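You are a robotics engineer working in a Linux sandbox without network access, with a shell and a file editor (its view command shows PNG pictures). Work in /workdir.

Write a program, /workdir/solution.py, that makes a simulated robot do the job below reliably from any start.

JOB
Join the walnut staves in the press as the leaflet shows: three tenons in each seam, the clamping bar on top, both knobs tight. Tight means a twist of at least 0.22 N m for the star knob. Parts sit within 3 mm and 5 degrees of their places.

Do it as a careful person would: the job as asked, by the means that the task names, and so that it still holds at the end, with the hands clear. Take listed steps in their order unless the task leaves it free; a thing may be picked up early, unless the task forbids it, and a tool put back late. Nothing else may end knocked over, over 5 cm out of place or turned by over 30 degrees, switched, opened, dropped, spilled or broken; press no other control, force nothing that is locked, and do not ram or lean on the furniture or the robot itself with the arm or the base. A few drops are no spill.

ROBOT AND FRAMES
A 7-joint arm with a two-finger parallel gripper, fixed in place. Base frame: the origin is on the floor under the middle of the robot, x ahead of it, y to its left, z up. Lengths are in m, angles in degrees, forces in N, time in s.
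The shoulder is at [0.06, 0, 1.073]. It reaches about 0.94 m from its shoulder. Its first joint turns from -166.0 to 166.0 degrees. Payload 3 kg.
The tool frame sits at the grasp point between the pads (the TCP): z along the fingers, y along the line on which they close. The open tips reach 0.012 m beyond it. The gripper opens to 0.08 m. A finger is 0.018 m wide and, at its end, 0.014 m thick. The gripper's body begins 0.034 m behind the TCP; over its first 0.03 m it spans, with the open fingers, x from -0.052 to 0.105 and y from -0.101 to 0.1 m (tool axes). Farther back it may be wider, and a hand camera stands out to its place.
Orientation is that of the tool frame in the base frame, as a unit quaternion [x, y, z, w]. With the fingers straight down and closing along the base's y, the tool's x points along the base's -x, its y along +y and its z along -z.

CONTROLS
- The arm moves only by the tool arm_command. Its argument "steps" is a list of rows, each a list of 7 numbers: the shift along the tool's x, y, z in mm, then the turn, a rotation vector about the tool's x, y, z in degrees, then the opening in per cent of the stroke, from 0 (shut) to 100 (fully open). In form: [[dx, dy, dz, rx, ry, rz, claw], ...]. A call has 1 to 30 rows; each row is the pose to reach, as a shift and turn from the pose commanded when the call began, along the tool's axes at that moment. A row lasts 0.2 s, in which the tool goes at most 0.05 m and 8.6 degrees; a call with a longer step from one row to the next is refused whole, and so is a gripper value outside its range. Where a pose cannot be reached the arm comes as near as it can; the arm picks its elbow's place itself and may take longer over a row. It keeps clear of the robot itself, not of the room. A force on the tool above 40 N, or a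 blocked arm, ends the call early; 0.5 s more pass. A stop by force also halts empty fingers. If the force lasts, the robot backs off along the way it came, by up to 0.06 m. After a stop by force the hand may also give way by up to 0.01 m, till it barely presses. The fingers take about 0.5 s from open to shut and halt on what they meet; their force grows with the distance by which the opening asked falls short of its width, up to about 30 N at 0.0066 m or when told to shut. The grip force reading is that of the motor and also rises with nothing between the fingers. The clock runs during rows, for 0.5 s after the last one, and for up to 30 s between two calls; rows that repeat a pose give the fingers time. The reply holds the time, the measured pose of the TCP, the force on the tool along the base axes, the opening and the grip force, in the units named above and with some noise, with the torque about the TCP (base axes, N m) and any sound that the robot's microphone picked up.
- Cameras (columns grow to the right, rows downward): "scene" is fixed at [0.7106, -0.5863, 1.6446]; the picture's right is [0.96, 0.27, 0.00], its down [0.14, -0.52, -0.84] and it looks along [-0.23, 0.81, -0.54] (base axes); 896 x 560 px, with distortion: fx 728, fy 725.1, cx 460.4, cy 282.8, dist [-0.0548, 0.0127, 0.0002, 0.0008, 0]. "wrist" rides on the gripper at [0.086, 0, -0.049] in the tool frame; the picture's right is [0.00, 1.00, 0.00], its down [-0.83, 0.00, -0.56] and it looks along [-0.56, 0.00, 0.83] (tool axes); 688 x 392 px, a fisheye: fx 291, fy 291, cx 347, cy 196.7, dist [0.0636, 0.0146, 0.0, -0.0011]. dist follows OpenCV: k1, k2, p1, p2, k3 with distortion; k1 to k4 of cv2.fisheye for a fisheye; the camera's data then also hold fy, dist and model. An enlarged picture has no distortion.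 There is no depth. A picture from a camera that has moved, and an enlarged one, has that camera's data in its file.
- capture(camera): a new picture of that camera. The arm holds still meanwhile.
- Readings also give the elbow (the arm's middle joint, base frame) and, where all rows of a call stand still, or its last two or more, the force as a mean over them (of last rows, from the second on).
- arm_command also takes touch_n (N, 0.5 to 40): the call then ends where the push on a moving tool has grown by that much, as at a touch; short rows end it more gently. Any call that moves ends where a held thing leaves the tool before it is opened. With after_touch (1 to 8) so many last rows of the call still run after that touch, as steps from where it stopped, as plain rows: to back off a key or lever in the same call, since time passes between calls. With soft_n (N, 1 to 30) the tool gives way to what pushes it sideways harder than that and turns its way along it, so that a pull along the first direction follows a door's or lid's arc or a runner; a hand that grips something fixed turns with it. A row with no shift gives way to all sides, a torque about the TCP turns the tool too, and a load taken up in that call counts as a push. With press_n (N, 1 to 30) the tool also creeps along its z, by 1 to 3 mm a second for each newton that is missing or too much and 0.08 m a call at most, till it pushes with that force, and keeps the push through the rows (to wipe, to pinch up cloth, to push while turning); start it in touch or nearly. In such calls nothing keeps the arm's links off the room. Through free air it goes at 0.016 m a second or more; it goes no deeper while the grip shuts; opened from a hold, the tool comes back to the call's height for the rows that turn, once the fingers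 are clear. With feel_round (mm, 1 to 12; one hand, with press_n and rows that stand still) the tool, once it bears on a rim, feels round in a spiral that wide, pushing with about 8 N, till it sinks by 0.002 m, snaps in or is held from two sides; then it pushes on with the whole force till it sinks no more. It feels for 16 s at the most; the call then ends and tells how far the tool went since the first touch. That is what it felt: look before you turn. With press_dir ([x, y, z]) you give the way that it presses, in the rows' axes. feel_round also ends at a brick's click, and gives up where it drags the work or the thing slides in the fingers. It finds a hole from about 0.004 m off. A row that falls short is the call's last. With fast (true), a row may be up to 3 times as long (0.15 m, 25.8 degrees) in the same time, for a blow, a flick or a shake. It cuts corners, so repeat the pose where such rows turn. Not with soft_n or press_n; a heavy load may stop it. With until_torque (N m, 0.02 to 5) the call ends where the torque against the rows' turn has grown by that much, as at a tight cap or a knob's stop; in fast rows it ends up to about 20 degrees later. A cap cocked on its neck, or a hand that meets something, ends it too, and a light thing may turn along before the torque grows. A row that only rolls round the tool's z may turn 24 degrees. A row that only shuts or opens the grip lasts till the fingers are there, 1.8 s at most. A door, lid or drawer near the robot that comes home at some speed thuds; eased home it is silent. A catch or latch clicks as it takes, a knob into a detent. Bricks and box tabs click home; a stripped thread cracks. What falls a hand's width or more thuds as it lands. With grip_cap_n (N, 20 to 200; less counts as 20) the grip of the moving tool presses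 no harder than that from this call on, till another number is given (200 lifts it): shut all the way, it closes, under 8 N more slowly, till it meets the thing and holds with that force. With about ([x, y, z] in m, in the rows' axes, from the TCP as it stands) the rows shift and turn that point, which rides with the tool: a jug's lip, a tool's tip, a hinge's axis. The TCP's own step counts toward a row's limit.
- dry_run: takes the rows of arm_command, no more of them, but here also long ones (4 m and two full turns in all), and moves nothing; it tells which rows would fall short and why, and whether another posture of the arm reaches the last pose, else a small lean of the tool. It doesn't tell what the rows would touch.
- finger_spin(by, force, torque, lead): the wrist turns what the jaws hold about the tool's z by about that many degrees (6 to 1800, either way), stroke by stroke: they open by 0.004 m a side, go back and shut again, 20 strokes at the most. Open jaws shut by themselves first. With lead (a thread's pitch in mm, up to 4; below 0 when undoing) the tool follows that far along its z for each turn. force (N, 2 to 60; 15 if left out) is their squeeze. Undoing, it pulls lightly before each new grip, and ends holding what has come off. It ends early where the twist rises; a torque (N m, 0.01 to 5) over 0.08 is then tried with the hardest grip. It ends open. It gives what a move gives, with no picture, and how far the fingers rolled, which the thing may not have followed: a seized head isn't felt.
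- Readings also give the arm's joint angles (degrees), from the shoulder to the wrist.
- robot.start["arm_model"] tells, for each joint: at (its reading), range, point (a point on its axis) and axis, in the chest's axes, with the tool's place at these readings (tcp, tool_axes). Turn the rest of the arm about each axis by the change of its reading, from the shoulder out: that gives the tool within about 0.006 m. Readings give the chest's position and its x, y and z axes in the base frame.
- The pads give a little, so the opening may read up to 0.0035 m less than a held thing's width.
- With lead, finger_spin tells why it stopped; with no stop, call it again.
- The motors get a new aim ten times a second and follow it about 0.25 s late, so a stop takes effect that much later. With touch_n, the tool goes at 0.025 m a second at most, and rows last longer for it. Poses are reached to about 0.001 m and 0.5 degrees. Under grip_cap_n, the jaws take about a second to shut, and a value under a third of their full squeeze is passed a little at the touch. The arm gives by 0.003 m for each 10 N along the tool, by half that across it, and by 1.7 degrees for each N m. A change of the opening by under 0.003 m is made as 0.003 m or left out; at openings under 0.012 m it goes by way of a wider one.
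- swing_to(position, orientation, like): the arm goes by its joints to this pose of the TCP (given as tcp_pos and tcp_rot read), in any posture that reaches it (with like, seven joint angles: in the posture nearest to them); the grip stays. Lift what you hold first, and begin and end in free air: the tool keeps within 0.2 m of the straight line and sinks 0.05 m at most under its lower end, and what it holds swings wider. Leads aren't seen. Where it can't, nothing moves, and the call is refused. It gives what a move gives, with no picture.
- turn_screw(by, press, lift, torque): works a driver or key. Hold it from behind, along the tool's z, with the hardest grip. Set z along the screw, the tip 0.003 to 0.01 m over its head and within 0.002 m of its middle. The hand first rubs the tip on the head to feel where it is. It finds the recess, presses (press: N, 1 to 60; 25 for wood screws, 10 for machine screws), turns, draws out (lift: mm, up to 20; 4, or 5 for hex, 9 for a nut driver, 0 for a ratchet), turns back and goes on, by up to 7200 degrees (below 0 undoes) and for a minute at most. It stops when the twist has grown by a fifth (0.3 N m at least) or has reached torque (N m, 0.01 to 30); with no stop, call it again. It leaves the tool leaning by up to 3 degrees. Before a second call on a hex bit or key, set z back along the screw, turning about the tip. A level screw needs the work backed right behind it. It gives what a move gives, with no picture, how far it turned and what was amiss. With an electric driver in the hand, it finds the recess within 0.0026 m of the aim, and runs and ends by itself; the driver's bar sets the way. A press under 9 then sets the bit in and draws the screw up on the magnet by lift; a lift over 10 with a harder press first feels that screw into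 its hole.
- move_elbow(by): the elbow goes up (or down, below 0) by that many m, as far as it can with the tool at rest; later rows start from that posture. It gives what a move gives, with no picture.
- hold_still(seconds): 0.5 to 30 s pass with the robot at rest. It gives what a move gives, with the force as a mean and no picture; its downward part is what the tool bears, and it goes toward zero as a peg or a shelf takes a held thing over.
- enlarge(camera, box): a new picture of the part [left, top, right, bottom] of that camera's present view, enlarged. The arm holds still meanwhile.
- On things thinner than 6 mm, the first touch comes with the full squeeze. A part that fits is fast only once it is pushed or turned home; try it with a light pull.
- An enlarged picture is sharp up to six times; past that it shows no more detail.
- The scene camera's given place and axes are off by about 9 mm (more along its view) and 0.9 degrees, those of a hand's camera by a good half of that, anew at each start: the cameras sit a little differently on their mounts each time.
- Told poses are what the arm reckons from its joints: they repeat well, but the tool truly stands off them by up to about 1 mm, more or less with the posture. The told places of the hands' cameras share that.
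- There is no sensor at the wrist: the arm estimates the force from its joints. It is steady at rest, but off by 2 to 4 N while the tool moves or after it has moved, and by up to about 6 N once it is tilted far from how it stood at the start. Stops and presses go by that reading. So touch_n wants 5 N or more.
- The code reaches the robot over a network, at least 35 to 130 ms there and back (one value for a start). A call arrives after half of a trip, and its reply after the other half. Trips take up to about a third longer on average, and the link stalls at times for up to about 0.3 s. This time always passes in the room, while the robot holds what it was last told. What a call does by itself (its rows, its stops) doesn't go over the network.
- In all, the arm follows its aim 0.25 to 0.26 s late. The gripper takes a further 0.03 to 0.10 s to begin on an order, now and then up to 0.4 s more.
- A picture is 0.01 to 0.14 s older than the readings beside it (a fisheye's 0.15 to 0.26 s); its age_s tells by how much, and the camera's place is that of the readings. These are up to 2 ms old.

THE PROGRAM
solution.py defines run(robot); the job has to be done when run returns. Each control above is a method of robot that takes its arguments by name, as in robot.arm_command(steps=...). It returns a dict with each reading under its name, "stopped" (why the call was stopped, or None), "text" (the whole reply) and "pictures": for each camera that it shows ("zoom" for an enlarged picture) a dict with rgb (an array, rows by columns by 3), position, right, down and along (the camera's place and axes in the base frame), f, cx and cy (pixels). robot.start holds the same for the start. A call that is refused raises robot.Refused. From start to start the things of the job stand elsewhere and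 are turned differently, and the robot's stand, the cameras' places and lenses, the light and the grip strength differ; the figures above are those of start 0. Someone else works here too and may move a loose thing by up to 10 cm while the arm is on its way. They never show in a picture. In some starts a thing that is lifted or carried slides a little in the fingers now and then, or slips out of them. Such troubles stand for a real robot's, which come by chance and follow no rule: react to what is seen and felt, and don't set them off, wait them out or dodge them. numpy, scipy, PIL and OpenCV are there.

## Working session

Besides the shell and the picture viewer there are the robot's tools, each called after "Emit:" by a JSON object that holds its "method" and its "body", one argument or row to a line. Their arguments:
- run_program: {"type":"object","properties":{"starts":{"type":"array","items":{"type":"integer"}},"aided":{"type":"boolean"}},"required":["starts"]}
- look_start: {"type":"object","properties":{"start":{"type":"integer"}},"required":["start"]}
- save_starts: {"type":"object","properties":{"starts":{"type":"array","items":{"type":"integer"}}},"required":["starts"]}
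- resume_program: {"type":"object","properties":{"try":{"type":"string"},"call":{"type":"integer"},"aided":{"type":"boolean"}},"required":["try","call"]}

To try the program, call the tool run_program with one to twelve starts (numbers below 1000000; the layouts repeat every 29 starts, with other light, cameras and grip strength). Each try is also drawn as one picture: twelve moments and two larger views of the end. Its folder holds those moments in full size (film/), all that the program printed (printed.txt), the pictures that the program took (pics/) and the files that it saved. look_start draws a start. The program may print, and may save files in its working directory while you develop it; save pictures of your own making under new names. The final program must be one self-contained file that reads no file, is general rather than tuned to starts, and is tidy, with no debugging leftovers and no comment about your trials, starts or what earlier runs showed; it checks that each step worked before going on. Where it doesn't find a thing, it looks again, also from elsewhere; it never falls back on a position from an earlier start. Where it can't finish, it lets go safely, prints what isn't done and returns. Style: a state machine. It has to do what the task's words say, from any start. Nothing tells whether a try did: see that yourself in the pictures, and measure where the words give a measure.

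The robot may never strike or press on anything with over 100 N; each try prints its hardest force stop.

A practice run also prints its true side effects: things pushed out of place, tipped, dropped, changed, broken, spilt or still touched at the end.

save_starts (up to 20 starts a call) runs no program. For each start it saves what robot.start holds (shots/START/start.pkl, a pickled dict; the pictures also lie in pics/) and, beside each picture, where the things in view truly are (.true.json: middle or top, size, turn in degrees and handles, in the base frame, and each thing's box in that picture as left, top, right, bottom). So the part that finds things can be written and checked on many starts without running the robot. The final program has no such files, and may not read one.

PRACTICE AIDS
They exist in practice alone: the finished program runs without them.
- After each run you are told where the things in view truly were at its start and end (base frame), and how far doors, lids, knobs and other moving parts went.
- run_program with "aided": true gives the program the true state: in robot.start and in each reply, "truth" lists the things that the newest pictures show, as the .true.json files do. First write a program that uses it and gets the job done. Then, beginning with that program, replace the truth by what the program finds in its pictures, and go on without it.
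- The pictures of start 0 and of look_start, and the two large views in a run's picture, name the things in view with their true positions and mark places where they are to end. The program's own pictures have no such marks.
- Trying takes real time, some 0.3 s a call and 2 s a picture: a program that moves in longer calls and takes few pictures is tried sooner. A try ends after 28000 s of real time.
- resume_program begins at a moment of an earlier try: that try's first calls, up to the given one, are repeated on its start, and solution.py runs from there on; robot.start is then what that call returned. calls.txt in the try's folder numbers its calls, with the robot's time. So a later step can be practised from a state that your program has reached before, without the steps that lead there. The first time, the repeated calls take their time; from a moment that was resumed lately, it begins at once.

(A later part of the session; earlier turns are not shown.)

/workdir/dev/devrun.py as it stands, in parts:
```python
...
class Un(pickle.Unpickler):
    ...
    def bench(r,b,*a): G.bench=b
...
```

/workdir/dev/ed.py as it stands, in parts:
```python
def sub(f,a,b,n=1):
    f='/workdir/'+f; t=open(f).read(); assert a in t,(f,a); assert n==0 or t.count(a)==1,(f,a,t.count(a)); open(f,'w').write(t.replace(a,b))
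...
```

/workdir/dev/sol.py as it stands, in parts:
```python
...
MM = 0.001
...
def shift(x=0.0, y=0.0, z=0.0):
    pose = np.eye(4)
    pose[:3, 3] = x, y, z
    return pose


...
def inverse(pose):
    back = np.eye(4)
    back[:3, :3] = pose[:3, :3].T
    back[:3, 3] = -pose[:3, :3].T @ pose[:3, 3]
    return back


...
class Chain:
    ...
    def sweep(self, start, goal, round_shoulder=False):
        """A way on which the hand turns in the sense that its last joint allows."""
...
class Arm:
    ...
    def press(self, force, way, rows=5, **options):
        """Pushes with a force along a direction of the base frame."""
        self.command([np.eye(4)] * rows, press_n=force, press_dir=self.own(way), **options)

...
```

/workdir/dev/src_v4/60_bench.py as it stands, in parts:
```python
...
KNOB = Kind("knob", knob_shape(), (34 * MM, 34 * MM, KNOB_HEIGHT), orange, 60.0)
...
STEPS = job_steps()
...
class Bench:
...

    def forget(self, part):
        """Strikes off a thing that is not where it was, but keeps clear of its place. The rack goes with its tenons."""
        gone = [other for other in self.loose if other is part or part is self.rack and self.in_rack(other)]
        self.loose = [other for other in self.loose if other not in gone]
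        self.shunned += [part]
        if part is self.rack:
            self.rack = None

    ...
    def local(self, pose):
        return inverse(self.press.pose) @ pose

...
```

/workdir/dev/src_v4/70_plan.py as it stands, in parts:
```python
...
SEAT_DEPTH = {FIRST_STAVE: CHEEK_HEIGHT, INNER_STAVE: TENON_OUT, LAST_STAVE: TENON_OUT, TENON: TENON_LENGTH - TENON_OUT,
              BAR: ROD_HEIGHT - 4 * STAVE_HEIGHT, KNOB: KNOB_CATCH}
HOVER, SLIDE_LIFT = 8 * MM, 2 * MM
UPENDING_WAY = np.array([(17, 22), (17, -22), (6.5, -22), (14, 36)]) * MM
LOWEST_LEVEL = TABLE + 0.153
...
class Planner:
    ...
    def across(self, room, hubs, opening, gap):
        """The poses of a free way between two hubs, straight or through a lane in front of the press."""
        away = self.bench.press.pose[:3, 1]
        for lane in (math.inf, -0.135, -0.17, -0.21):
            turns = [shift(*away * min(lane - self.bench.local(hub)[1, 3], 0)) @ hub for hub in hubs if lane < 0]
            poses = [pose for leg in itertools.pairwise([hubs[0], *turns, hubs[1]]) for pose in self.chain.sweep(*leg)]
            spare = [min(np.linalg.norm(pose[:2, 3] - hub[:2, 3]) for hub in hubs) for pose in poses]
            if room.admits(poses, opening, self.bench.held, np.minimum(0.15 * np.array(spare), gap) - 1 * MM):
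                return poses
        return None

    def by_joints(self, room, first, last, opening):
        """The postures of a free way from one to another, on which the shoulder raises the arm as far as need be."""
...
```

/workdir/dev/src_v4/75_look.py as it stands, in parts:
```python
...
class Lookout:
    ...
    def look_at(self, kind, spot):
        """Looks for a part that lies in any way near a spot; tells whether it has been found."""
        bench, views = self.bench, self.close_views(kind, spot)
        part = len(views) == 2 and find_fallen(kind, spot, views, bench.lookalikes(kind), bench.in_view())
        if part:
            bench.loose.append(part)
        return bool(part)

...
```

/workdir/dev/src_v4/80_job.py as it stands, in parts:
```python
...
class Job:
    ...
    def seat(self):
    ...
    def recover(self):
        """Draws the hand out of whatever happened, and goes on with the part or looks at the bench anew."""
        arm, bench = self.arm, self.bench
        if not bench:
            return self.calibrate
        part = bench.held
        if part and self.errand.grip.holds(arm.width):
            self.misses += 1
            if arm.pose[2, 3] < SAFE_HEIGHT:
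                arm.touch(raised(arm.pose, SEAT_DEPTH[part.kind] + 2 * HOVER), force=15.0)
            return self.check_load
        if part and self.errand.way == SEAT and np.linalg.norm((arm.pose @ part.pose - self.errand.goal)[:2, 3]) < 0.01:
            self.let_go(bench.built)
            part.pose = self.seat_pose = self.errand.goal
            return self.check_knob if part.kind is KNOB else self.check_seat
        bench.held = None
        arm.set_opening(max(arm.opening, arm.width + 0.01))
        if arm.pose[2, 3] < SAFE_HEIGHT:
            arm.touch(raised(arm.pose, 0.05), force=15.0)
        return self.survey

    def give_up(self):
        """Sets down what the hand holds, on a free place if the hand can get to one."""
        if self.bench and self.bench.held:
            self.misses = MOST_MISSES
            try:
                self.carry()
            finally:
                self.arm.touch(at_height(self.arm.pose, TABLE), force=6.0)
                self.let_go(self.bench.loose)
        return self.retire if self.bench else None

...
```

```bash
cd /workdir; W=200 dev/lg 027_start103 0 2000 | grep -vE 'stock|leaflet|twist' | awk '/DROP tenon/{f=1} f{print; n++} n>62{exit}'
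```

```text
[198 397s] DROP tenon [315.1 -134.7 140 0.3 -0.6 -161.1] 1
[199 398s] stop: heard: thud F [-0.1, -0.9, -1.3] w 0.0371 at [314.3 -135.1 137.8]
[203 408s] TROUBLE carry the tenon has left the fingers
[203 408s] recover
[205 412s] check_seat
[212 419s] built [-100 0 131.2 0 0 0] False 0.12
[212 419s] TROUBLE check_seat the tenon does not sit in its place
[212 419s] recover
[214 424s] touch [0.4 0.2 0.4 0 0 0] F [0.3, -0.6, -0.9] w 0.024
[214 424s] survey
[233 448s] rack [357.1 64.7 7.3 0.1 0.3 -176.2] [(0.83), (0.82), (0.85), (0.79), (0.76)]
[239 458s] fallen tenon [288.7 -121.3 -14.7] (array([307.1, -116.4, -14.6, -77.3, 55 , -55.1]), 90, (0.96))
[239 458s] choose
[239 458s] errand carry tenon Edge at [307.1 -116.4 -14.6 -77.3 55 -55.1] lean90 o0 slant0 l0 sw0 m1.0 cost3.0 -> False
[239 458s] approach
[243 470s] confirm True [307.1 -116.2 -14.6 -77.2 55.1 -55.1] 1.0
[243 470s] grasp
[244 474s] stop: stopped in row 17: the force on the tool changed by as much as was asked; the commanded pose now lies on the row's line, as far along as the tool got heard: None F [1.2, 0.3, -1.1] w 
[244 474s] touch [0.1 0.1 -4.1 0 -0.2 -0.2] F [1.2, 0.3, -1.1] w 0.0339
[245 475s] lift
[246 477s] check_load
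[247 477s] load True [0.03 -1.6 -40.33 179.84 -0.59 0.2] [0.98 88] w 0.0203 -90
[247 477s] upend
[250 489s] touch [-5.7 7.8 -1.5 -0.3 -0.1 -0.5] F [2.8, 22.5, -2.2] w 0.0074
[251 490s] stop: stopped in row 6: the force on the tool passed its limit at 41 N (the readings are from after the stop); the commanded pose is now the measured one heard: None F [0.7, 3.3, -3.0] w 0.
[251 490s] TROUBLE upend the arm was stopped: stopped in row 6: the force on the tool passed its limit at 41 N (the readings are from after the stop); the commanded pose is now the measured one
[251 490s] recover
[252 493s] touch [0.8 -0.2 -0.6 0 0.1 0.1] F [-1.3, 0.4, -1.4] w 0.0074
[252 493s] check_load
[253 493s] load True [-0.1 -16.67 -32.12 80.18 82.46 -61.44] [0.82 89] w 0.0074 -16
[253 493s] carry
[253 493s] deliver carry [166.2 105.5 21.9 0 0 -91.7] lean 0 slant 16 sw 0.0 miny 0
[255 499s] set_down
[256 499s] load True [-0.08 -15.93 -31.62 78.63 79.61 -63.18] [0.92 88] w 0.0074 -13
[257 503s] stop: stopped in row 14: the force on the tool changed by as much as was asked; the commanded pose now lies on the row's line, as far along as the tool got heard: None F [-1.4, -1.6, -0.1] 
[257 503s] touch [0.5 0.3 -3.8 -0.1 0.2 0] F [-1.4, -1.6, -0.1] w 0.0074
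[259 507s] choose
[259 507s] errand seat tenon Face at [165.9 105.9 21.9 0 0 -91.7] lean0 o0 slant8 l0 sw-50 m1.0 cost1.1 -> [-100 0 131.2 0 0 180]
[259 507s] approach
[271 526s] confirm True [166 106.9 21.9 0 0 -91.3] 0.99
[271 526s] grasp
[272 530s] touch [0.1 0.1 -0.5 0.1 -0.1 0] F [-0.5, -1.2, -0.1] w 0.0213
[273 532s] lift
[274 533s] check_load
[275 533s] load True [0.32 0.13 -0.87 -0.62 0.13 -0.1] [0.98 64] w 0.0072
[275 533s] carry
[275 533s] deliver seat [-100 0 131.2 0 0 180] lean 0 slant 8 sw 0.0 miny 0
[285 550s] aim
[286 550s] load True [-0.19 0.07 -0.7 -0.29 0.03 -0.09] [0.97 64] w 0.0072
[286 550s] seat
[288 555s] stop: stopped in row 7: the force on the tool changed by as much as was asked; the commanded pose now lies on the row's line, as far along as the tool got heard: None F [-1.4, -0.5, -0.8] w
[288 555s] touch [-3.4 0.1 -22.5 -0.3 -0.1 -0.1] F [-1.4, -0.5, -0.8] w 0.0072
[289 558s] press {'rows': 12} [0.3 -1.2 -0.1 -0.3 -0.2 -0.3] F [-2.5, -4.4, 15.8] w 0.0072
[291 562s] check_seat
[292 562s] built [-100.4 0.9 131.2 -0.4 0 179.8] True 1.0
[292 562s] choose
[292 562s] errand seat tenon Face at [357.1 64.9 35.3 0.1 0.3 -176] lean0 o0 slant0 l0 sw0 m1.0 cost0.0 -> [0 0 131.2 0 0 180]
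[292 562s] approach
[296 573s] confirm True [355.8 65.6 35.1 0.1 0.2 -176.3] 0.92
[296 573s] grasp
[297 577s] touch [0.1 -0.2 -0.3 0.2 -0.2 0.2] F [0.8, -1.4, -0.1] w 0.0211
[298 578s] lift
[299 580s] check_load
```

```bash
cd /workdir; cat src/40_arm.py | sed -n 95,251p
```

```text
            joints[self.FREE] += step * min(1.0, 25 / np.abs(step).max())
        return None

    def strain(self, pose):
        """How near the joints are to the ends of their ranges at a pose in reach: 0 in the middles, 1 at an end."""
        return np.abs((2 * self.solve(pose) - self.low - self.high) / (self.high - self.low)).max()

    def roll(self, pose):
        """Roughly the angle of the last joint at a tool pose."""
        return wrap(self.polar(pose[:3, 3] - 0.21 * pose[:3, 2])[0] - heading_of(pose) + 225) - 45

    def sweep(self, start, goal, round_shoulder=False):
        """A way on which the hand turns in the sense that its last joint allows."""
        first, last = self.polar(start[:3, 3]), self.polar(goal[:3, 3])
        estimate = last[0] - first[0] - (self.roll(goal) - self.roll(start))
        spin = estimate + wrap(heading_of(goal) - heading_of(start) - estimate)
        tilt = twist_of(inverse(start) @ turn(z=-spin) @ goal)[3:]

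        def path(share):
            pose = turn(z=spin * share) @ start @ turn(*(tilt * share))
            pose[:3, 3] = (self.from_polar(*(first + (last - first) * share)) if round_shoulder
                           else start[:3, 3] + (goal[:3, 3] - start[:3, 3]) * share)
            return pose

        return paced(path, STRIDE)

    def limbs(self, joints):
        """Balls (x, y, z, radius) that fill the wrist and the forearm."""
        tool, points, axes = self.place(joints)
        elbow, wrist, sideways = points[3], points[5], axes[5]
        flange, crown = apply(tool, [(0, 0, -0.13), (0, 0, -0.25)])
        capsules = [(flange, crown, 0.047), ((flange + 2 * crown) / 3, wrist, 0.052),
                    (wrist, wrist + 0.085 * sideways, 0.055),
                    (wrist + 0.08 * sideways, wrist - 0.22 * axes[4] + 0.03 * sideways, 0.045),
                    (wrist - 0.22 * axes[4], elbow, 0.065)]
        return np.vstack([np.column_stack([np.linspace(start, end, 6), np.full(6, radius)]) for start, end, radius in capsules])


class Arm:
    """Moves the tool to poses of the base frame and keeps the newest readings."""

    FULL_OPENING = 0.08
    ROWS = 30
    SWIVEL_LEAD = 1.05

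    def __init__(self, robot):
        self.robot = robot
        self.chain = Chain(robot.start)
        self.note(robot.start)
        self.opening, self.swivel = self.width, 0.0

    def note(self, reply):
        self.pose = shift(*reply["tcp_pos"])
        self.pose[:3, :3] = Rotation.from_quat(reply["tcp_rot"]).as_matrix()
        self.joints = np.array(reply["joint angles"], float)
        self.width, self.moment = reply["width"], np.array(reply["moment"], float)
        self.stopped = reply["stopped"]

    def command(self, moves, **options):
        """One call, through poses given in the tool's frame as it stands."""
        claw = 100 * min(max(self.opening / self.FULL_OPENING, 0.0), 1.0)
        rows = [[*(twist[:3] / MM), *twist[3:], claw] for twist in map(twist_of, moves)]
        self.note(self.robot.arm_command(steps=np.round(rows, 3).tolist(), **options))

    def follow(self, poses, rest=0, **options):
        """Goes through the poses, one to a row, and rests for some rows. Tells whether it came to the end."""
        poses = [self.pose, *poses, *[poses[-1]] * rest]
        while len(poses) > 1:
            back = inverse(poses[0])
            moves = [back @ pose for pose in poses[1:self.ROWS + 1]]
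            moves = list(itertools.takewhile(lambda move: np.trace(move[:3, :3]) > -0.9, moves))
            self.command(moves, **options)
            if self.stopped:
                return False
            poses = poses[len(moves):]
        return True

    def move(self, *goals, rest=0, stride=STRIDE):
        """Straight moves through free air."""
        legs = zip([self.pose, *goals], goals)
        self.run_freely([pose for start, goal in legs for pose in straight(start, goal, stride)], rest)

    def touch(self, *goals, force=8.0):
        """Slow straight moves that end at a touch. Tells how far from the last goal the tool has stayed."""
        legs = zip([self.pose, *goals], goals)
        self.follow([pose for start, goal in legs for pose in straight(start, goal, 0.005)], rest=2, touch_n=force)
        return np.linalg.norm(self.pose[:3, 3] - goals[-1][:3, 3])

    def own(self, way):
        """A direction of the base frame along the tool's axes."""
        return (way @ self.pose[:3, :3]).tolist()

    def press(self, force, way, rows=5, **options):
        """Pushes with a force along a direction of the base frame."""
        self.command([np.eye(4)] * rows, press_n=force, press_dir=self.own(way), **options)

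    def roll(self, angle, **options):
        """Turns the hand about its own axis. Tells whether it came to the end."""
        angles = np.linspace(0, angle, 1 + math.ceil(abs(angle) / 23))[1:]
        return self.follow([self.pose @ turn(z=part) for part in angles], **options)

    def twist_after(self, angle):
        """Rolls the hand by a small angle; gives the torque that then stands against a forward roll."""
        self.command([turn(z=angle)] * 3)
        return -self.moment @ self.pose[:3, 2]

    def travel(self, route):
        if not route:
            raise Trouble("there is no free way for the hand")
        if self.swivel:
            self.climb(route.hub, self.swivel)
            if route.poses:
                self.set_elbow(0.0)
        self.run_freely([*straight(self.pose, route.hub), *route.poses])
        for joints in route.postures:
            self.swing(self.chain.place(joints)[0], joints)
        self.climb(route.goal, route.swivel, rest=3)

    def swing(self, pose, joints):
        self.note(self.robot.swing_to(position=pose[:3, 3].tolist(), like=joints.tolist(),
                                      orientation=Rotation.from_matrix(pose[:3, :3]).as_quat().tolist()))

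    def climb(self, goal, swivel, rest=0):
        """Goes straight to a goal. An elbow that is set aside drifts back meanwhile, so it is set anew on the way."""
        start = self.pose
        way = twist_of(inverse(start) @ goal)
        pieces = 1 + int(np.linalg.norm(way[:3]) / 0.07) * bool(swivel)
        self.set_elbow(swivel)
        for piece in range(1, pieces + 1):
            self.move(start @ from_twist(way * piece / pieces), rest=rest * (piece == pieces))
            if swivel:
                self.set_elbow(swivel)

    def set_elbow(self, swivel):
        """Brings the elbow to where the planner reckons with it, in steps so small that the tool stays."""
        self.swivel, chain, pose = swivel, self.chain, self.pose
        swivel *= self.SWIVEL_LEAD
        joints = chain.solve(pose, swivel, LEEWAY)
        if joints is None or np.linalg.norm(chain.place(joints)[1][3] - chain.place(self.joints)[1][3]) < 0.025:
            return
        stray = np.linalg.norm(chain.place((joints + self.joints) / 2)[0][:3, 3] - pose[:3, 3])
        for step in np.linspace(self.joints[2], swivel, 1 + math.ceil(math.sqrt(stray / 0.005)))[1:]:
            like = chain.solve(pose, step, LEEWAY)
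            if like is not None:
                self.swing(pose, like)

    def run_freely(self, poses, rest=0):
        if not self.follow(poses, rest):
            raise Trouble(f"the arm was stopped: {self.stopped}")

    def rest(self, rows=2):
        if rows:
            self.command([np.eye(4)] * rows)

    def set_opening(self, opening, rows=2):
        self.opening = opening
        self.rest(rows)
```

```bash
cd /workdir; cat > /tmp/e1.py <<'E'
from ed import *
sub('src/70_plan.py','(6.5, -22), (14, 36)]','(6.5, -22), (22, 36)]')
sub('src/70_plan.py','''        """The poses of a free way between two hubs, straight or through a lane in front of the press."""
        away = self.bench.press.pose[:3, 1]
        for lane in (math.inf, -0.135, -0.17, -0.21):
            turns = [shift(*away * min(lane - self.bench.local(hub)[1, 3], 0)) @ hub for hub in hubs if lane < 0]
            poses = [pose for leg in itertools.pairwise([hubs[0], *turns, hubs[1]]) for pose in self.chain.sweep(*leg)]
''','''        """The poses of a free way between two hubs, straight or through a lane in front of the press.

        The hand turns on the way, or where it enters the lane if that keeps it farther from the bench's edge.
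        """
        away, ways = self.bench.press.pose[:3, 1], [hubs]
        for lane in (-0.135, -0.17, -0.21):
            entry, end = (shift(*away * min(lane - self.bench.local(hub)[1, 3], 0)) @ hub for hub in hubs)
            ways += [[hubs[0], entry, *turned, end, hubs[1]] for turned in ([], [shift(*(entry - end)[:3, 3]) @ end])]
        for way in ways:
            poses = [pose for leg in itertools.pairwise(way) for pose in self.chain.sweep(*leg)]
''')
sub('src/80_job.py','''np.linalg.norm((arm.pose @ part.pose - self.errand.goal)[:2, 3]) < 0.01:''','''self.is_in_seat(arm.pose @ part.pose):''')
sub('src/80_job.py','''    def give_up(self):''','''    def is_in_seat(self, pose):
        """Whether a part at a pose has come so far into its seat that it is guided by it."""
        offset = (pose - self.errand.goal)[:3, 3]
        return np.linalg.norm(offset[:2]) < 0.01 and offset[2] < SEAT_DEPTH[self.errand.part.kind]

    def give_up(self):''')
sub('src/75_look.py','''        if part:
            bench.loose.append(part)
        return bool(part)''','''        if part:
            (bench.built if bench.has_dropped_home(part) else bench.loose).append(part)
        return bool(part)''')
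sub('src/60_bench.py','''    def forget(self, part):''','''    def has_dropped_home(self, part):
        """Whether a fallen part is the one that is due and sits in its seat. A knob has yet to take its thread."""
        kind, place = STEPS[len(self.built)]
        pose = inverse(place) @ self.local(part.pose)
        return part.kind is kind is not KNOB and np.linalg.norm(pose[:3, 3]) < 2.5 * MM and abs(pose[0, 0]) * pose[2, 2] > 0.99

    def forget(self, part):''')
sub('src/60_bench.py','self.shunned += [part]','self.shunned.append(part)')
E
PYTHONPATH=dev python3 /tmp/e1.py; ./build.sh; (time dev/both.sh dev/t_plan.py $(seq 0 28)) 2>&1 | tail -34 | cut -c1-200
```

```text
0 [baro18 carry 0.02,-0.10>0.48,-0.02,-90]y-21 firsto-18 tenons25 inner innero-36p12 tenonl3s50 tenonl-3 tenonl9 last o-36 baro18 knoby-19 knoby-18 (20s, 490 rows)
2 [bar carry 0.02,-0.11>0.04,-0.15,-3] first inner innero36s50 last  bar knoby-19 knob (10s, 435 rows)
4 [baro18p-8 carry -0.01,-0.10>0.36,-0.17,180] firsto-18 innero-36 innero-36 last  bar knoby-19 knob (11s, 487 rows)
6 [bar carry -0.02,-0.10>0.12,0.19,0] first inner innero54 last  bars-25 knob knob (12s, 400 rows)
8 [knobp-8 carry 0.02,0.19>0.36,0.10,60] [bar carry -0.03,-0.12>-0.03,-0.14,1] first inner inner last  bar knoby-20 knobs25 (20s, 422 rows)
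10 [bar carry -0.02,-0.10>0.00,-0.14,-2] firsto-18 tenons25 inner innero-36 last  bar knoby-19 knob (10s, 428 rows)
12 [knobp-8d-1s50 carry -0.17,0.09>-0.24,-0.08,0] [baro18 carry 0.03,-0.10>0.28,0.10,0] first inner inner last  bars70 knob knob (19s, 442 rows)
14 [knob carry 0.03,0.15>0.11,0.20,-94] [bar carry 0.02,-0.10>-0.01,-0.15,-3] first inner inner last  bar knobs-25 knob (24s, 442 rows)
16 [bar carry -0.02,-0.11>-0.04,-0.14,-0] first tenons25 tenons50 tenons50 inner innero-36 last  bar knoby-19 knob (10s, 446 rows)
18 [bar carry -0.01,-0.10>0.08,0.16,0] first inner innero-36 last  bars-25 knob knob (11s, 387 rows)
20 [bar carry -0.00,-0.09>-0.00,-0.14,0] firsto-36y-21 inner innero-18 last  bar knoby-22 knoby-20 (10s, 482 rows)
22 [bar carry -0.02,-0.11>0.24,-0.08,-0] first innero18d8 innero36 tenonl3 last  bar knob knob (17s, 459 rows)
24 [bar carry 0.01,-0.12>0.01,-0.14,2] first inners70 innero36 last  bar knob knobs25 (10s, 406 rows)
26 [bar carry 0.06,-0.12>0.06,-0.14,3] firsto-18 inner innero36l13s70 last  bar knoby-21 knoby-20 (19s, 397 rows)
28 [knobp12k carry -0.05,0.14>-0.04,-0.17,0] [bar carry 0.03,-0.11>0.48,-0.02,-90] first innerl-7 innero-36p22l35d8s50 last  bar knoby-20 knob (59s, 425 rows)
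1 [baro18 carry -0.02,-0.10>0.24,-0.14,180] first tenons25 innero-18s70 inner last  bar knob knoby-19 (17s, 527 rows)
3 [knobp12l7s70 carry -0.18,0.09>-0.12,-0.17,-60] [baro18 carry -0.02,-0.12>0.28,-0.20,180]y-20 first innero-36 innero-54 last  bary-20 knoby-19 knob (14s, 486 rows)
5 [bar carry -0.02,-0.09>0.08,0.16,0] first tenons25 tenons50 tenons70 inner tenons25 tenons25 inner last  bars-25 knob knob (10s, 431 rows)
7 [knobp12d-1ks25 carry -0.14,0.09>-0.40,0.04,-60] [knob carry 0.03,0.11>0.08,-0.11,60] first inner inner last  bar knob knob (32s, 480 rows)
9 [bar carry -0.03,-0.11>0.52,-0.02,-90] firstl20d8s25 inner innero54p22y-21 last  bar knoby-19 knob (10s, 440 rows)
11 [knobp22 carry -0.08,0.13>-0.08,-0.17,0] [bar carry 0.00,-0.10>0.36,-0.20,0]y-20 first tenons25 tenons70 innero-18 innero-54l13 last  bary-20 knoby-20 knob (14s, 457 rows)
13 [bar carry 0.01,-0.12>-0.00,-0.14,0] first inner innero-36 last  bar knoby-18 knoby-19 (8s, 403 rows)
15 [knob carry -0.04,0.17>0.24,0.19,0] [knobs-25 carry 0.11,0.11>0.16,0.20,165] first inner innery-21 last  barl7d2 knobs-25 knobs-25 (54s, 424 rows)
17 [bar carry -0.04,-0.12>-0.04,-0.14,-1] first inner inner last  bar knoby-20 knoby-23 (7s, 424 rows)
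19 [baro-36p-8l-13d-4 carry 0.00,0.07>0.12,0.19,0] firsto-18y-21 tenons25 tenons25 innero-18 inner last  bars-25 knob knob (12s, 438 rows)
21 [bar carry 0.01,-0.10>0.08,0.19,0] first tenons25 tenons50 tenons50 innero-18y-21 tenons25 inner last  bars-25 knob knob (11s, 469 rows)
23 [knobp-8d-1s50 carry -0.08,0.12>-0.24,-0.08,180] [bar carry 0.01,-0.11>-0.01,-0.15,-178] firstd8 innero-18s70 innero18l-13 tenonp-8d1 last  bar knoby-18 knob (13s, 484 rows)
25 [bar carry 0.01,-0.10>0.52,-0.02,-90] first inners-70 innerl-7 last  bar knob knoby-19 (11s, 422 rows)
27 [bar carry 0.05,-0.09>0.32,0.10,0] firsto-18y-21 innero18d8s25 tenony-18 innerl20 tenony-20 last  bars50 knob knoby-19 (16s, 375 rows)

real	4m23.487s
user	8m8.288s
sys	0m0.204s
```

```bash
cd /workdir; for s in 100 101 102 103 105 106 107; do echo == $s; W=170 dev/lg 027_start$s 0 2000 'DROP|fallen|errand (turn|carry|drag|slide)|errand seat.*lean[1-9]|deliver (turn|carry)|confirm False' ; done
```

```text
== 100
[46 80s] errand carry bar Face at [14.9 -117.6 3.3 0.1 -0.1 176.5] lean0 o0 slant0 l0 sw0 m1.0 cost0.0 -> [-19.7 -137.6 3.8 0 -0.1 176.5]
[53 100s] deliver carry [-19.7 -137.6 3.8 0 -0.1 176.5] lean 0 slant 0 sw 0.0 miny -138.0
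[71 142s] DROP first outer stave [-251.8 -97.7 151.5 -0.1 0.4 89.6] 1
[434 851s] DROP knob [-156.6 -186.3 155.5 0.5 0 22] 1
== 101
[51 90s] errand carry knob Face at [25.5 154 5.2 0 0 26] lean0 o0 slant0 l0 sw0 m1.0 cost0.0 -> [112.1 204 4.9 0 0 26]
[59 122s] deliver carry [112.1 204 4.9 0 0 26] lean 0 slant 0 sw 0.0 miny 0
[65 139s] errand carry bar Face at [15.6 -93.8 4.1 0 0 177.6] lean0 o0 slant0 l0 sw0 m1.0 cost0.0 -> [-14.4 -145.8 4 0 0 -2.4]
[73 165s] deliver carry [-14.4 -145.8 4 0 0 -2.4] lean 0 slant 1 sw 0.0 miny -145.8
[180 408s] DROP inner stave [238.4 -168.9 252.7 0 -0.1 99.3] 1
[225 483s] fallen inner stave [203.4 -179.8 -15.1] (array([238.9, -175 , -5.9, -62.6, 78.8, -78.9]), 90, (1.0))
[225 483s] errand turn inner stave Face at [238.9 -175 -5.9 -62.6 78.8 -78.9] lean90 o35 slant22 l0 sw0 m1.0 cost5.4 -> False
[233 504s] deliver turn [240.6 -112.3 132.2 -69.3 69.3 69.3] lean 90 slant 68 sw 0.0 joints miny 0
[264 553s] errand turn inner stave Face at [240.3 -112.1 131.6 -69.5 69.2 69.4] lean90 o0 slant68 l0 sw0 m1.0 cost3.1 -> False
[278 580s] deliver turn [210.8 -191.8 -17.8 -4.1 179.9 0] lean 180 slant 22 sw 0.0 joints miny 0
[323 651s] fallen tenon [401.8 -41.3 10.6] (array([394.9, -46.1, 33.7, 2.8, 7.4, 144.2]), 6, (0.92))
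[342 697s] errand seat tenon Face at [394.9 -46.1 33.7 2.8 7.4 144.2] lean6 o0 slant6 l0 sw0 m1.0 cost0.0 -> [-100 0 131.2 0 0 0]
[540 1116s] DROP bar [-16.4 -143.4 141.6 0 0 -2.2] 1
== 102
[54 93s] errand carry knob Face at [113 114.7 5 0 0 -14.7] lean0 o0 slant0 l0 sw-25 m1.0 cost0.0 -> [163 201.3 5.1 0 0 -14.7]
[68 136s] deliver carry [163 201.3 5.1 0 0 -14.7] lean 0 slant 0 sw 0.0 miny 0
[78 156s] errand carry knob Face at [-42.3 168.7 5.2 0 0 -20] lean0 o0 slant0 l0 sw0 m1.0 cost0.0 -> [239.7 190.4 5.1 0 0 0]
[85 181s] deliver carry [239.7 190.4 5.1 0 0 0] lean 0 slant 0 sw -25.0 miny 0
[94 201s] errand carry bar Face at [21.6 -124.5 3.6 0.2 0 176.2] lean0 o0 slant0 l0 sw0 m1.0 cost0.0 -> [31.6 -141.8 4.1 0 0 176.2]
[107 226s] deliver carry [31.6 -141.8 4.1 0 0 176.2] lean 0 slant 0 sw 0.0 miny -142.1
[159 349s] DROP tenon [382.3 -94.8 238.1 0 -0.3 145.1] 1
[200 413s] fallen tenon [373 -107 10.7] (array([388.4, -87.4, 8.9, 34.3, 106.9, 107]), 90, (0.88))
[224 454s] fallen tenon [351.3 -126.3 10.6] None
[230 468s] fallen tenon [-50.5 -129.9 7.5] None
[237 482s] fallen tenon [-72.2 28.2 12] (array([-72.3, 25.7, 10.4, -32.5, -6.5, -101.7]), 29, (0.69))
[237 482s] errand carry tenon Edge at [388.4 -87.4 8.9 34.3 106.9 107] lean90 o-0 slant0 l0 sw0 m1.0 cost3.0 -> False
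[255 527s] deliver carry [123.8 102.7 22.1 0 0 89.7] lean 0 slant 12 sw 0.0 miny 0
[513 1057s] DROP last outer stave [-333.8 -126.5 150.9 0 0 90.4] 1
== 103
[52 85s] errand carry bar Face at [-18 -105.4 4.1 0.2 -0.1 179.6] lean0 o18 slant0 l0 sw0 m1.0 cost0.5 -> [279.8 190.1 3.9 0 0 180]
[59 108s] deliver carry [279.8 190.1 3.9 0 0 180] lean 0 slant 0 sw 50.0 miny -95.3
[198 397s] DROP tenon [315.1 -134.7 140 0.3 -0.6 -161.1] 1
[239 458s] fallen tenon [288.7 -121.3 -14.7] (array([307.1, -116.4, -14.6, -77.3, 55 , -55.1]), 90, (0.96))
[239 458s] errand carry tenon Edge at [307.1 -116.4 -14.6 -77.3 55 -55.1] lean90 o0 slant0 l0 sw0 m1.0 cost3.0 -> False
[253 493s] deliver carry [166.2 105.5 21.9 0 0 -91.7] lean 0 slant 16 sw 0.0 miny 0
[552 1159s] DROP knob [-8.5 -193.7 138.9 0 -0.1 5.3] 1
== 105
[58 102s] errand carry bar Face at [-15.1 -98.2 4.1 0.1 0 1.9] lean0 o18 slant0 l0 sw0 m1.0 cost0.5 -> [200.2 -199.9 4.1 0 0 180]
[65 124s] deliver carry [200.2 -199.9 4.1 0 0 180] lean 0 slant 0 sw 0.0 miny -199.8
[103 223s] DROP tenon [180.1 -134 137.5 -0.7 0.3 -98] 1
[147 290s] fallen tenon [186.4 -127.2 -15.9] (array([179.1, -134 , 21.6, 0 , 0 , -98.1]), 0, (0.98))
[400 798s] errand seat last outer stave Face at [-328.4 -55.3 38 0.4 0.4 90.1] lean1 o0 slant1 l0 sw0 m1.0 cost0.0 -> [0 0 224 0 0 0]
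[456 914s] DROP knob [-178.9 -147.9 234.7 0 -0.3 45.6] 1
== 106
[56 95s] errand slide bar Face at [1.9 69.6 4.6 0.2 -0.2 179.6] lean0 o0 slant0 l0 sw0 m1.0 cost6.5 -> [11.9 87 4 0.1 0 179.6]
[65 128s] errand carry bar Face at [11.7 87.8 3.8 0.1 0 179.5] lean0 o0 slant0 l0 sw0 m1.0 cost1.0 -> [159.3 189.6 3.8 0 0 0]
[72 143s] deliver carry [159.3 189.6 3.8 0 0 0] lean 0 slant 0 sw 0.0 miny -135.0
[184 390s] DROP inner stave [83.6 -125.6 151 -0.1 0.2 28.8] 1
[230 460s] fallen inner stave [76.1 -187.5 -13.3] (array([105.4, -211 , -7.2, 89 , 15.7, 15.6]), 90, (0.94))
[230 460s] errand turn inner stave Face at [105.4 -211 -7.2 89 15.7 15.6] lean90 o0 slant32 l0 sw0 m1.0 cost6.9 -> False
[237 476s] deliver turn [173.9 -134 132.1 116.4 20.5 -116.5] lean 90 slant 58 sw 0.0 joints miny 0
[266 520s] errand turn inner stave Face at [174.6 -135.6 130.4 116.1 20.9 -116.2] lean90 o0 slant68 l0 sw0 m1.0 cost3.1 -> False
[278 542s] deliver turn [189 -144 -18.1 179.4 14.9 -0.1] lean 180 slant 23 sw 0.0 joints miny 0
[312 597s] errand seat inner stave Face at [-490.7 -29 37.5 0.4 0.6 76.4] lean1 o0 slant1 l0 sw0 m1.0 cost0.0 -> [0 0 112 0 0 0]
[453 889s] DROP tenon [341 16.8 137.1 0.3 0.7 145.5] 1
[495 952s] fallen tenon [353.1 32.4 9.7] (array([342 , 19.1, 44.4, 0.1, 0 , 145.1]), 0, (0.9))
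[558 1064s] errand seat last outer stave Face at [-348.9 -36.9 36.9 0.6 0.2 92.8] lean1 o0 slant1 l0 sw0 m1.0 cost0.0 -> [0 0 224 0 0 0]
[582 1112s] errand seat bar Face at [158.7 188.8 4.7 0.6 -0.2 -0.1] lean1 o0 slant1 l0 sw-25 m1.0 cost0.0 -> [0 0 246 0 0 0]
[637 1310s] confirm False [91.7 -110 4.9 0 0 -13.1] 0.6
[646 1327s] fallen knob [91.7 -110 -6.6] (array([91.6, -111 , 3.1, 42.2, -1 , 40]), 41, (0.97))
[646 1327s] errand turn knob Face at [91.6 -111 3.1 42.2 -1 40] lean41 o0 slant5 l0 sw0 m1.0 cost6.2 -> False
[654 1350s] deliver turn [69.6 -134.3 7.1 -6.5 -30.9 -141] lean 24 slant 17 sw 0.0 miny -170.0
== 107
[58 100s] errand carry bar Face at [-2 -92.2 3.9 0.1 -0.1 177] lean0 o0 slant0 l0 sw0 m1.0 cost0.0 -> [28 -144.2 3.9 0 -0.1 177]
[65 123s] deliver carry [28 -144.2 3.9 0 -0.1 177] lean 0 slant 0 sw 0.0 miny -144.3
[235 490s] DROP tenon [390.9 -128 137.2 0.5 0.9 157.4] 1
[278 557s] fallen tenon [402.5 -122.2 -13.5] (array([391.7, -127.6, 21.1, 0 , 0 , 157.6]), 0, (0.94))
[315 628s] errand seat inner stave Face at [-449 -44.9 36.8 0.3 0.6 85.7] lean1 o-18 slant1 l0 sw0 m1.0 cost0.5 -> [0 0 168 0 0 0]
[422 853s] DROP last outer stave [-157.1 -169.7 209 0.3 -0.1 44.1] 1
```

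```bash
cd /workdir; cat src/45_room.py; cat src/25_parts.py | sed -n 1,134p
```

```text
# ---------------------------------------------------------------- keeping clear

HAND_MARGIN, LIMB_MARGIN = 3 * MM, 8 * MM
SWIVELS = (0.0, 25.0, -25.0, 50.0, -50.0, 70.0, -70.0)


class Blocks:
    """Boxes at any angle, made from pairs of a pose and boxes (low, high) in its frame."""

    def __init__(self, placed):
        self.centre = np.vstack([apply(pose, boxes.mean(axis=1)) for pose, boxes in placed])
        self.half = np.vstack([(boxes[:, 1] - boxes[:, 0]) / 2 for _, boxes in placed])
        self.axes = np.vstack([np.tile(pose[:3, :3], (len(boxes), 1, 1)) for pose, boxes in placed])

    def gaps_to_points(self, points):
        """For each point, the distance to the nearest box."""
        local = np.einsum("mki,nmk->nmi", self.axes, points[:, None] - self.centre)
        return np.linalg.norm(np.maximum(np.abs(local) - self.half, 0), axis=2).min(axis=1)

    def gaps_to_boxes(self, pose, boxes):
        """For each box in the pose's frame, the gap to the nearest box along the best separating axis."""
        mine, theirs = (boxes[:, 1] - boxes[:, 0])[:, None] / 2, self.half
        turned = pose[:3, :3].T @ self.axes
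        size = np.abs(turned)
        apart = apply(inverse(pose), self.centre) - boxes.mean(axis=1)[:, None]
        my_faces = np.abs(apart) - mine - np.einsum("mij,mj->mi", size, theirs)
        their_faces = np.abs(np.einsum("nmi,mij->nmj", apart, turned)) - theirs - np.einsum("ni,mij->nmj", mine[:, 0], size)
        one, two = [1, 2, 0], [2, 0, 1]
        edges = (np.abs(apart[..., two, None] * turned[:, one] - apart[..., one, None] * turned[:, two])
                 - mine[..., one, None] * size[:, two] - mine[..., two, None] * size[:, one]
                 - theirs[:, None, one] * size[..., two] - theirs[:, None, two] * size[..., one])
        length = np.sqrt(np.maximum(1 - turned ** 2, 0))
        edges = np.where(length > 0.05, edges / np.maximum(length, 0.05), -1.0)
        return np.maximum(np.maximum(my_faces, their_faces).max(axis=2), edges.max(axis=(2, 3))).min(axis=1)


class Room:
    """Tells whether the arm, with what it holds, keeps clear of some bodies, by a share of the usual margins.

    Leeway lets the joints come nearer to their stops, so that a plan stays feasible while it is carried out.
    """

    def __init__(self, chain, bodies, margins=1.0, leeway=0.0):
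        self.chain, self.leeway = chain, leeway
        self.hand_margin, self.limb_margin = margins * HAND_MARGIN, margins * LIMB_MARGIN
        self.blocks = Blocks([(body.pose, body.shape.bulk) for body in bodies])

    def joints(self, tool, swivel):
        return self.chain.solve(tool, swivel, self.leeway)

    def hand_gap(self, tool, opening):
        """The room that is left round the hand; the fingers need less of it than its body."""
        gaps = self.blocks.gaps_to_boxes(tool, np.vstack([hand_blocks(opening), HAND_EXTRAS]))
        return min(gaps[1:-len(HAND_EXTRAS)].min(), min(gaps[0], *gaps[-len(HAND_EXTRAS):]) - self.hand_margin)

    def body_gap(self, pose, shape):
        return self.blocks.gaps_to_boxes(pose, shape.bulk).min()

    def limb_gap(self, joints):
        """The room that is left round the wrist and the forearm; negative for a pose out of reach, which has no joints."""
        if joints is None:
            return -1.0
        balls = self.chain.limbs(joints)
        return (self.blocks.gaps_to_points(balls[:, :3]) - balls[:, 3]).min() - self.limb_margin

    def fits_hand(self, tool, opening, load, gap):
        return self.hand_gap(tool, opening) >= gap and (load is None or self.body_gap(tool @ load.pose, load.shape) >= gap)

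    def fits_posture(self, joints, opening, load, gap):
        return self.fits_hand(self.chain.place(joints)[0], opening, load, gap) and self.limb_gap(joints) >= gap

    def swivel_for(self, tools, opening, load=None, gap=0.5 * MM, swivels=SWIVELS):
        """A swivel with which all the tool poses are in reach and leave the gap (one, or one for each); else None."""
        tests = list(zip(tools, np.broadcast_to(gap, len(tools))))
        if all(self.fits_hand(tool, opening, load, gap) for tool, gap in tests):
            for swivel in swivels:
                if all(self.limb_gap(self.joints(tool, swivel)) >= min(gap, 5 * MM) for tool, gap in tests):
                    return swivel
        return None

    def admits(self, tools, opening, load=None, gap=0.5 * MM, swivel=0.0):
        return self.swivel_for(tools, opening, load, gap, (swivel,)) is not None
# ---------------------------------------------------------------- the kit's measures

TABLE = 0.740
STAVE_LENGTH, STAVE_THICKNESS, STAVE_HEIGHT = 300 * MM, 24 * MM, 56 * MM
MORTISE_PITCH, MORTISE_LENGTH, MORTISE_WIDTH = 100 * MM, 23.2 * MM, 8.2 * MM
TENON_WIDTH, TENON_THICKNESS, TENON_LENGTH, TENON_CHAMFER = 21.8 * MM, 8 * MM, 40 * MM, 1.3 * MM
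TENON_OUT = 19.2 * MM
RACK_LENGTH, RACK_WIDTH, RACK_HEIGHT = 127.6 * MM, 139.6 * MM, 24 * MM
RACK_PITCH_X, RACK_PITCH_Y, RACK_TENON_TOP = 41.75 * MM, 47.7 * MM, 28 * MM
BAR_LENGTH, BAR_WIDTH, BAR_HEIGHT, BAR_HOLE = 390 * MM, 32.1 * MM, 22 * MM, 5 * MM
PRESS_LENGTH, PRESS_WIDTH, PRESS_HEIGHT = 409.4 * MM, 100 * MM, 18 * MM
CHEEK_FROM, CHEEK_TO, CHEEK_INNER, CHEEK_OUTER, CHEEK_HEIGHT = 70 * MM, 120 * MM, 12.3 * MM, 34.35 * MM, 20.2 * MM
STOP_INNER, STOP_OUTER, STOP_SIDE, STOP_HEIGHT = 150.6 * MM, 163.6 * MM, 20 * MM, 12.1 * MM
SCREW_X, SCREW_Y, SCREW_HEAD = 187.9 * MM, 34.9 * MM, 4.05 * MM
ROD_PLACE, ROD_RADIUS, ROD_HEIGHT, ROD_TIP = 174 * MM, 3.95 * MM, 260.5 * MM, 2.95 * MM
KNOB_MEAN, KNOB_LOBE, KNOB_CHAMFER = 18.4 * MM, 2.33 * MM, 1.3 * MM
KNOB_HEIGHT, KNOB_STAR, KNOB_HOLE, KNOB_BOSS = 23 * MM, 13.1 * MM, 4.25 * MM, 10 * MM
LEAFLET_WIDTH, LEAFLET_HEIGHT, LEAFLET_GRID, LEAFLET_RISE = 420 * MM, 299 * MM, 271 * MM, 60.0


def stave_shape(above, below):
    """A stave with mortises in its top, its underside or both. A part's frame lies in the middle of its top, x along it."""
    shape = Shape()
    shape.beam(STAVE_LENGTH, STAVE_THICKNESS, STAVE_HEIGHT)
    for z, face in [(0, UP)] * above + [(-STAVE_HEIGHT, -UP)] * below:
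        for place in (-MORTISE_PITCH, 0, MORTISE_PITCH):
            shape.loop(stadium(MORTISE_LENGTH, MORTISE_WIDTH, 7, place), z, face, tag="mortise")
    return shape


def bar_shape():
    shape = Shape()
    shape.beam(BAR_LENGTH, BAR_WIDTH, BAR_HEIGHT, bevel=0.2 * MM)
    for place in (-ROD_PLACE, ROD_PLACE):
        shape.loop(circle(BAR_HOLE, 20, place), 0, UP, tag="end")
    return shape


def tenon_shape():
    shape = Shape()
    radius, half, cut = TENON_THICKNESS / 2, (TENON_WIDTH - TENON_THICKNESS) / 2, TENON_CHAMFER
    for z, way in ((0, 1), (-TENON_LENGTH, -1)):
        shape.loop(stadium(TENON_WIDTH - 2 * cut, TENON_THICKNESS - 2 * cut, 9), z, way * UP, wall=way, tag="end")
        shape.loop(stadium(TENON_WIDTH, TENON_THICKNESS, 9), z - way * cut, None, wall=way, tag="end")
    for side in (1, -1):
        shape.column(side * half, 0, -TENON_LENGTH + cut, -cut, radius, 1.5 * MM, outward=(side, 0, 0))
    shape.solid((-half - 0.7 * radius, -0.7 * radius, -TENON_LENGTH), (half + 0.7 * radius, 0.7 * radius, 0), cut / 2)
    shape.solid((-half, -radius, cut - TENON_LENGTH), (half, radius, -cut))
    return shape


def rack_shape():
    shape = Shape()
    x, y = RACK_LENGTH / 2, RACK_WIDTH / 2
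    shape.box((-x, -y, -RACK_HEIGHT), (x, y, 0), 3 * MM, foot=0.5, bevel=0.2 * MM)
    return shape


RACK_SLOTS = [shift(i * RACK_PITCH_X, j * RACK_PITCH_Y, RACK_TENON_TOP) for i in (-1, 0, 1) for j in (-1, 0, 1)]


def press_shape():
    """The press's frame lies in the middle of its bed, where the first stave stands."""
    shape = Shape()
    x, y = PRESS_LENGTH / 2, PRESS_WIDTH / 2
    shape.box((-x, -y, 0.8 * MM - PRESS_HEIGHT), (x, y, 0), 4 * MM, foot=0.5, bevel=0.2 * MM)
    for end in (1, -1):
        blocks = [((STOP_INNER, -STOP_SIDE, 0), (STOP_OUTER, STOP_SIDE, STOP_HEIGHT))]
        for side in (1, -1):
            blocks.append(((CHEEK_FROM, side * CHEEK_INNER, 0), (CHEEK_TO, side * CHEEK_OUTER, CHEEK_HEIGHT)))
            shape.loop(circle(SCREW_HEAD, 12, end * SCREW_X, side * SCREW_Y), 0.3 * MM, UP)
        for block in np.array(blocks) * [end, 1, 1]:
            shape.box(block.min(axis=0), block.max(axis=0), 4 * MM, weight=0.5, tag="block")
        rod, top = end * ROD_PLACE, ROD_HEIGHT - ROD_RADIUS + ROD_TIP
        shape.column(rod, 0, 15 * MM, top - 40 * MM, ROD_RADIUS, 8 * MM, weight=0.5, tag="rod")
        shape.column(rod, 0, top - 40 * MM, top, ROD_RADIUS, 2 * MM, tag="rod")
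        shape.loop(circle(ROD_TIP, 20, rod), ROD_HEIGHT, UP, tag="tip")
        shape.solid((rod - 2.8 * MM, -2.8 * MM, 0), (rod + 2.8 * MM, 2.8 * MM, top))
    is_rod = shape.solids[:, 1, 2] > ROD_HEIGHT / 2
    shape.bulk = shape.solids + np.where(is_rod, 1.5 * MM, 0.3 * MM)[:, None, None] * [[-1], [1]]
    return shape


def leaflet_shape():
    """The leaning board with its printed grid. Its frame lies in the middle of its foot, with y up the page."""
    shape = Shape()
    x, y, rim = LEAFLET_WIDTH / 2, LEAFLET_HEIGHT, 7 * MM
    for across in (-x, x):
        shape.line((across, 0, 0), (across, y, 0), UP, UP, 5 * MM)
    for up in (0, y):
        shape.line((-x, up, 0), (x, up, 0), UP, UP, 5 * MM)
    for across in np.linspace(rim - x, x - rim, 5)[1:-1]:
        shape.line((across, rim, 0), (across, LEAFLET_GRID, 0), UP, UP, 8 * MM, weight=0.6)
    for up in np.linspace(rim, LEAFLET_GRID, 4)[1:]:
        shape.line((rim - x, up, 0), (x - rim, up, 0), UP, UP, 8 * MM, weight=0.6)
    shape.solid((-x, 0, -4 * MM), (x, y, -1 * MM))
    shape.bulk = np.array([[(-x - 3 * MM, 0, -0.12), (x + 3 * MM, y, 3 * MM)]])
    return shape


def knob_shape():
    """A lobe points along x."""
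    shape = Shape()
    angle = (np.arange(72) + 0.5) * 2 * np.pi / 72
    radius = KNOB_MEAN + KNOB_LOBE * np.cos(6 * angle)
    ray = np.column_stack([np.cos(angle), np.sin(angle)])
    for z, way in ((0, 1), (-KNOB_STAR, -1)):
        shape.loop(ray * (radius - KNOB_CHAMFER)[:, None], z, way * UP, wall=way, weight=0.6)
        shape.loop(ray * radius[:, None], z - way * KNOB_CHAMFER, None, wall=way, weight=0.6)
    shape.loop(circle(KNOB_HOLE, 24), 0, UP, weight=2.0, tag="hole")
    for radius in (KNOB_HOLE, KNOB_BOSS):
        shape.loop(circle(radius, 24), -KNOB_HEIGHT, -UP)
    for x, y in ((14 * MM, 6 * MM), (11 * MM, 14 * MM)):
        shape.solid((-x, -y, -KNOB_STAR), (x, y, 0))
    shape.solid((-7 * MM, -7 * MM, -KNOB_HEIGHT), (7 * MM, 7 * MM, -KNOB_STAR))
    return shape


def hand_blocks(opening):
    """Boxes in the tool frame around the hand's body and its fingers."""
    gap = opening / 2
    boxes = [((-0.022, -0.103, -0.105), (0.022, 0.103, -0.034))]
    for side in (1, -1):
        for inner, outer, front, back in ((-0.0006, 0.015, 0.012, -0.011), (0.005, 0.023, -0.009, -0.022),
                                          (0.012, 0.029, -0.020, -0.034)):
            y = sorted([side * (gap + inner), side * (gap + outer)])
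            boxes.append(((-0.010, y[0], back), (0.010, y[1], front)))
    return np.array(boxes)


HAND_EXTRAS = np.array([((0.066, -0.018, -0.080), (0.112, 0.018, -0.034)),      # the camera
                        ((0.020, -0.010, -0.110), (0.080, 0.010, -0.060)),      # its stalk
                        ((-0.052, -0.018, -0.100), (-0.020, 0.018, -0.045)),    # the box opposite
                        ((-0.030, -0.116, -0.150), (0.030, 0.116, -0.065))])    # cable and buttons
```

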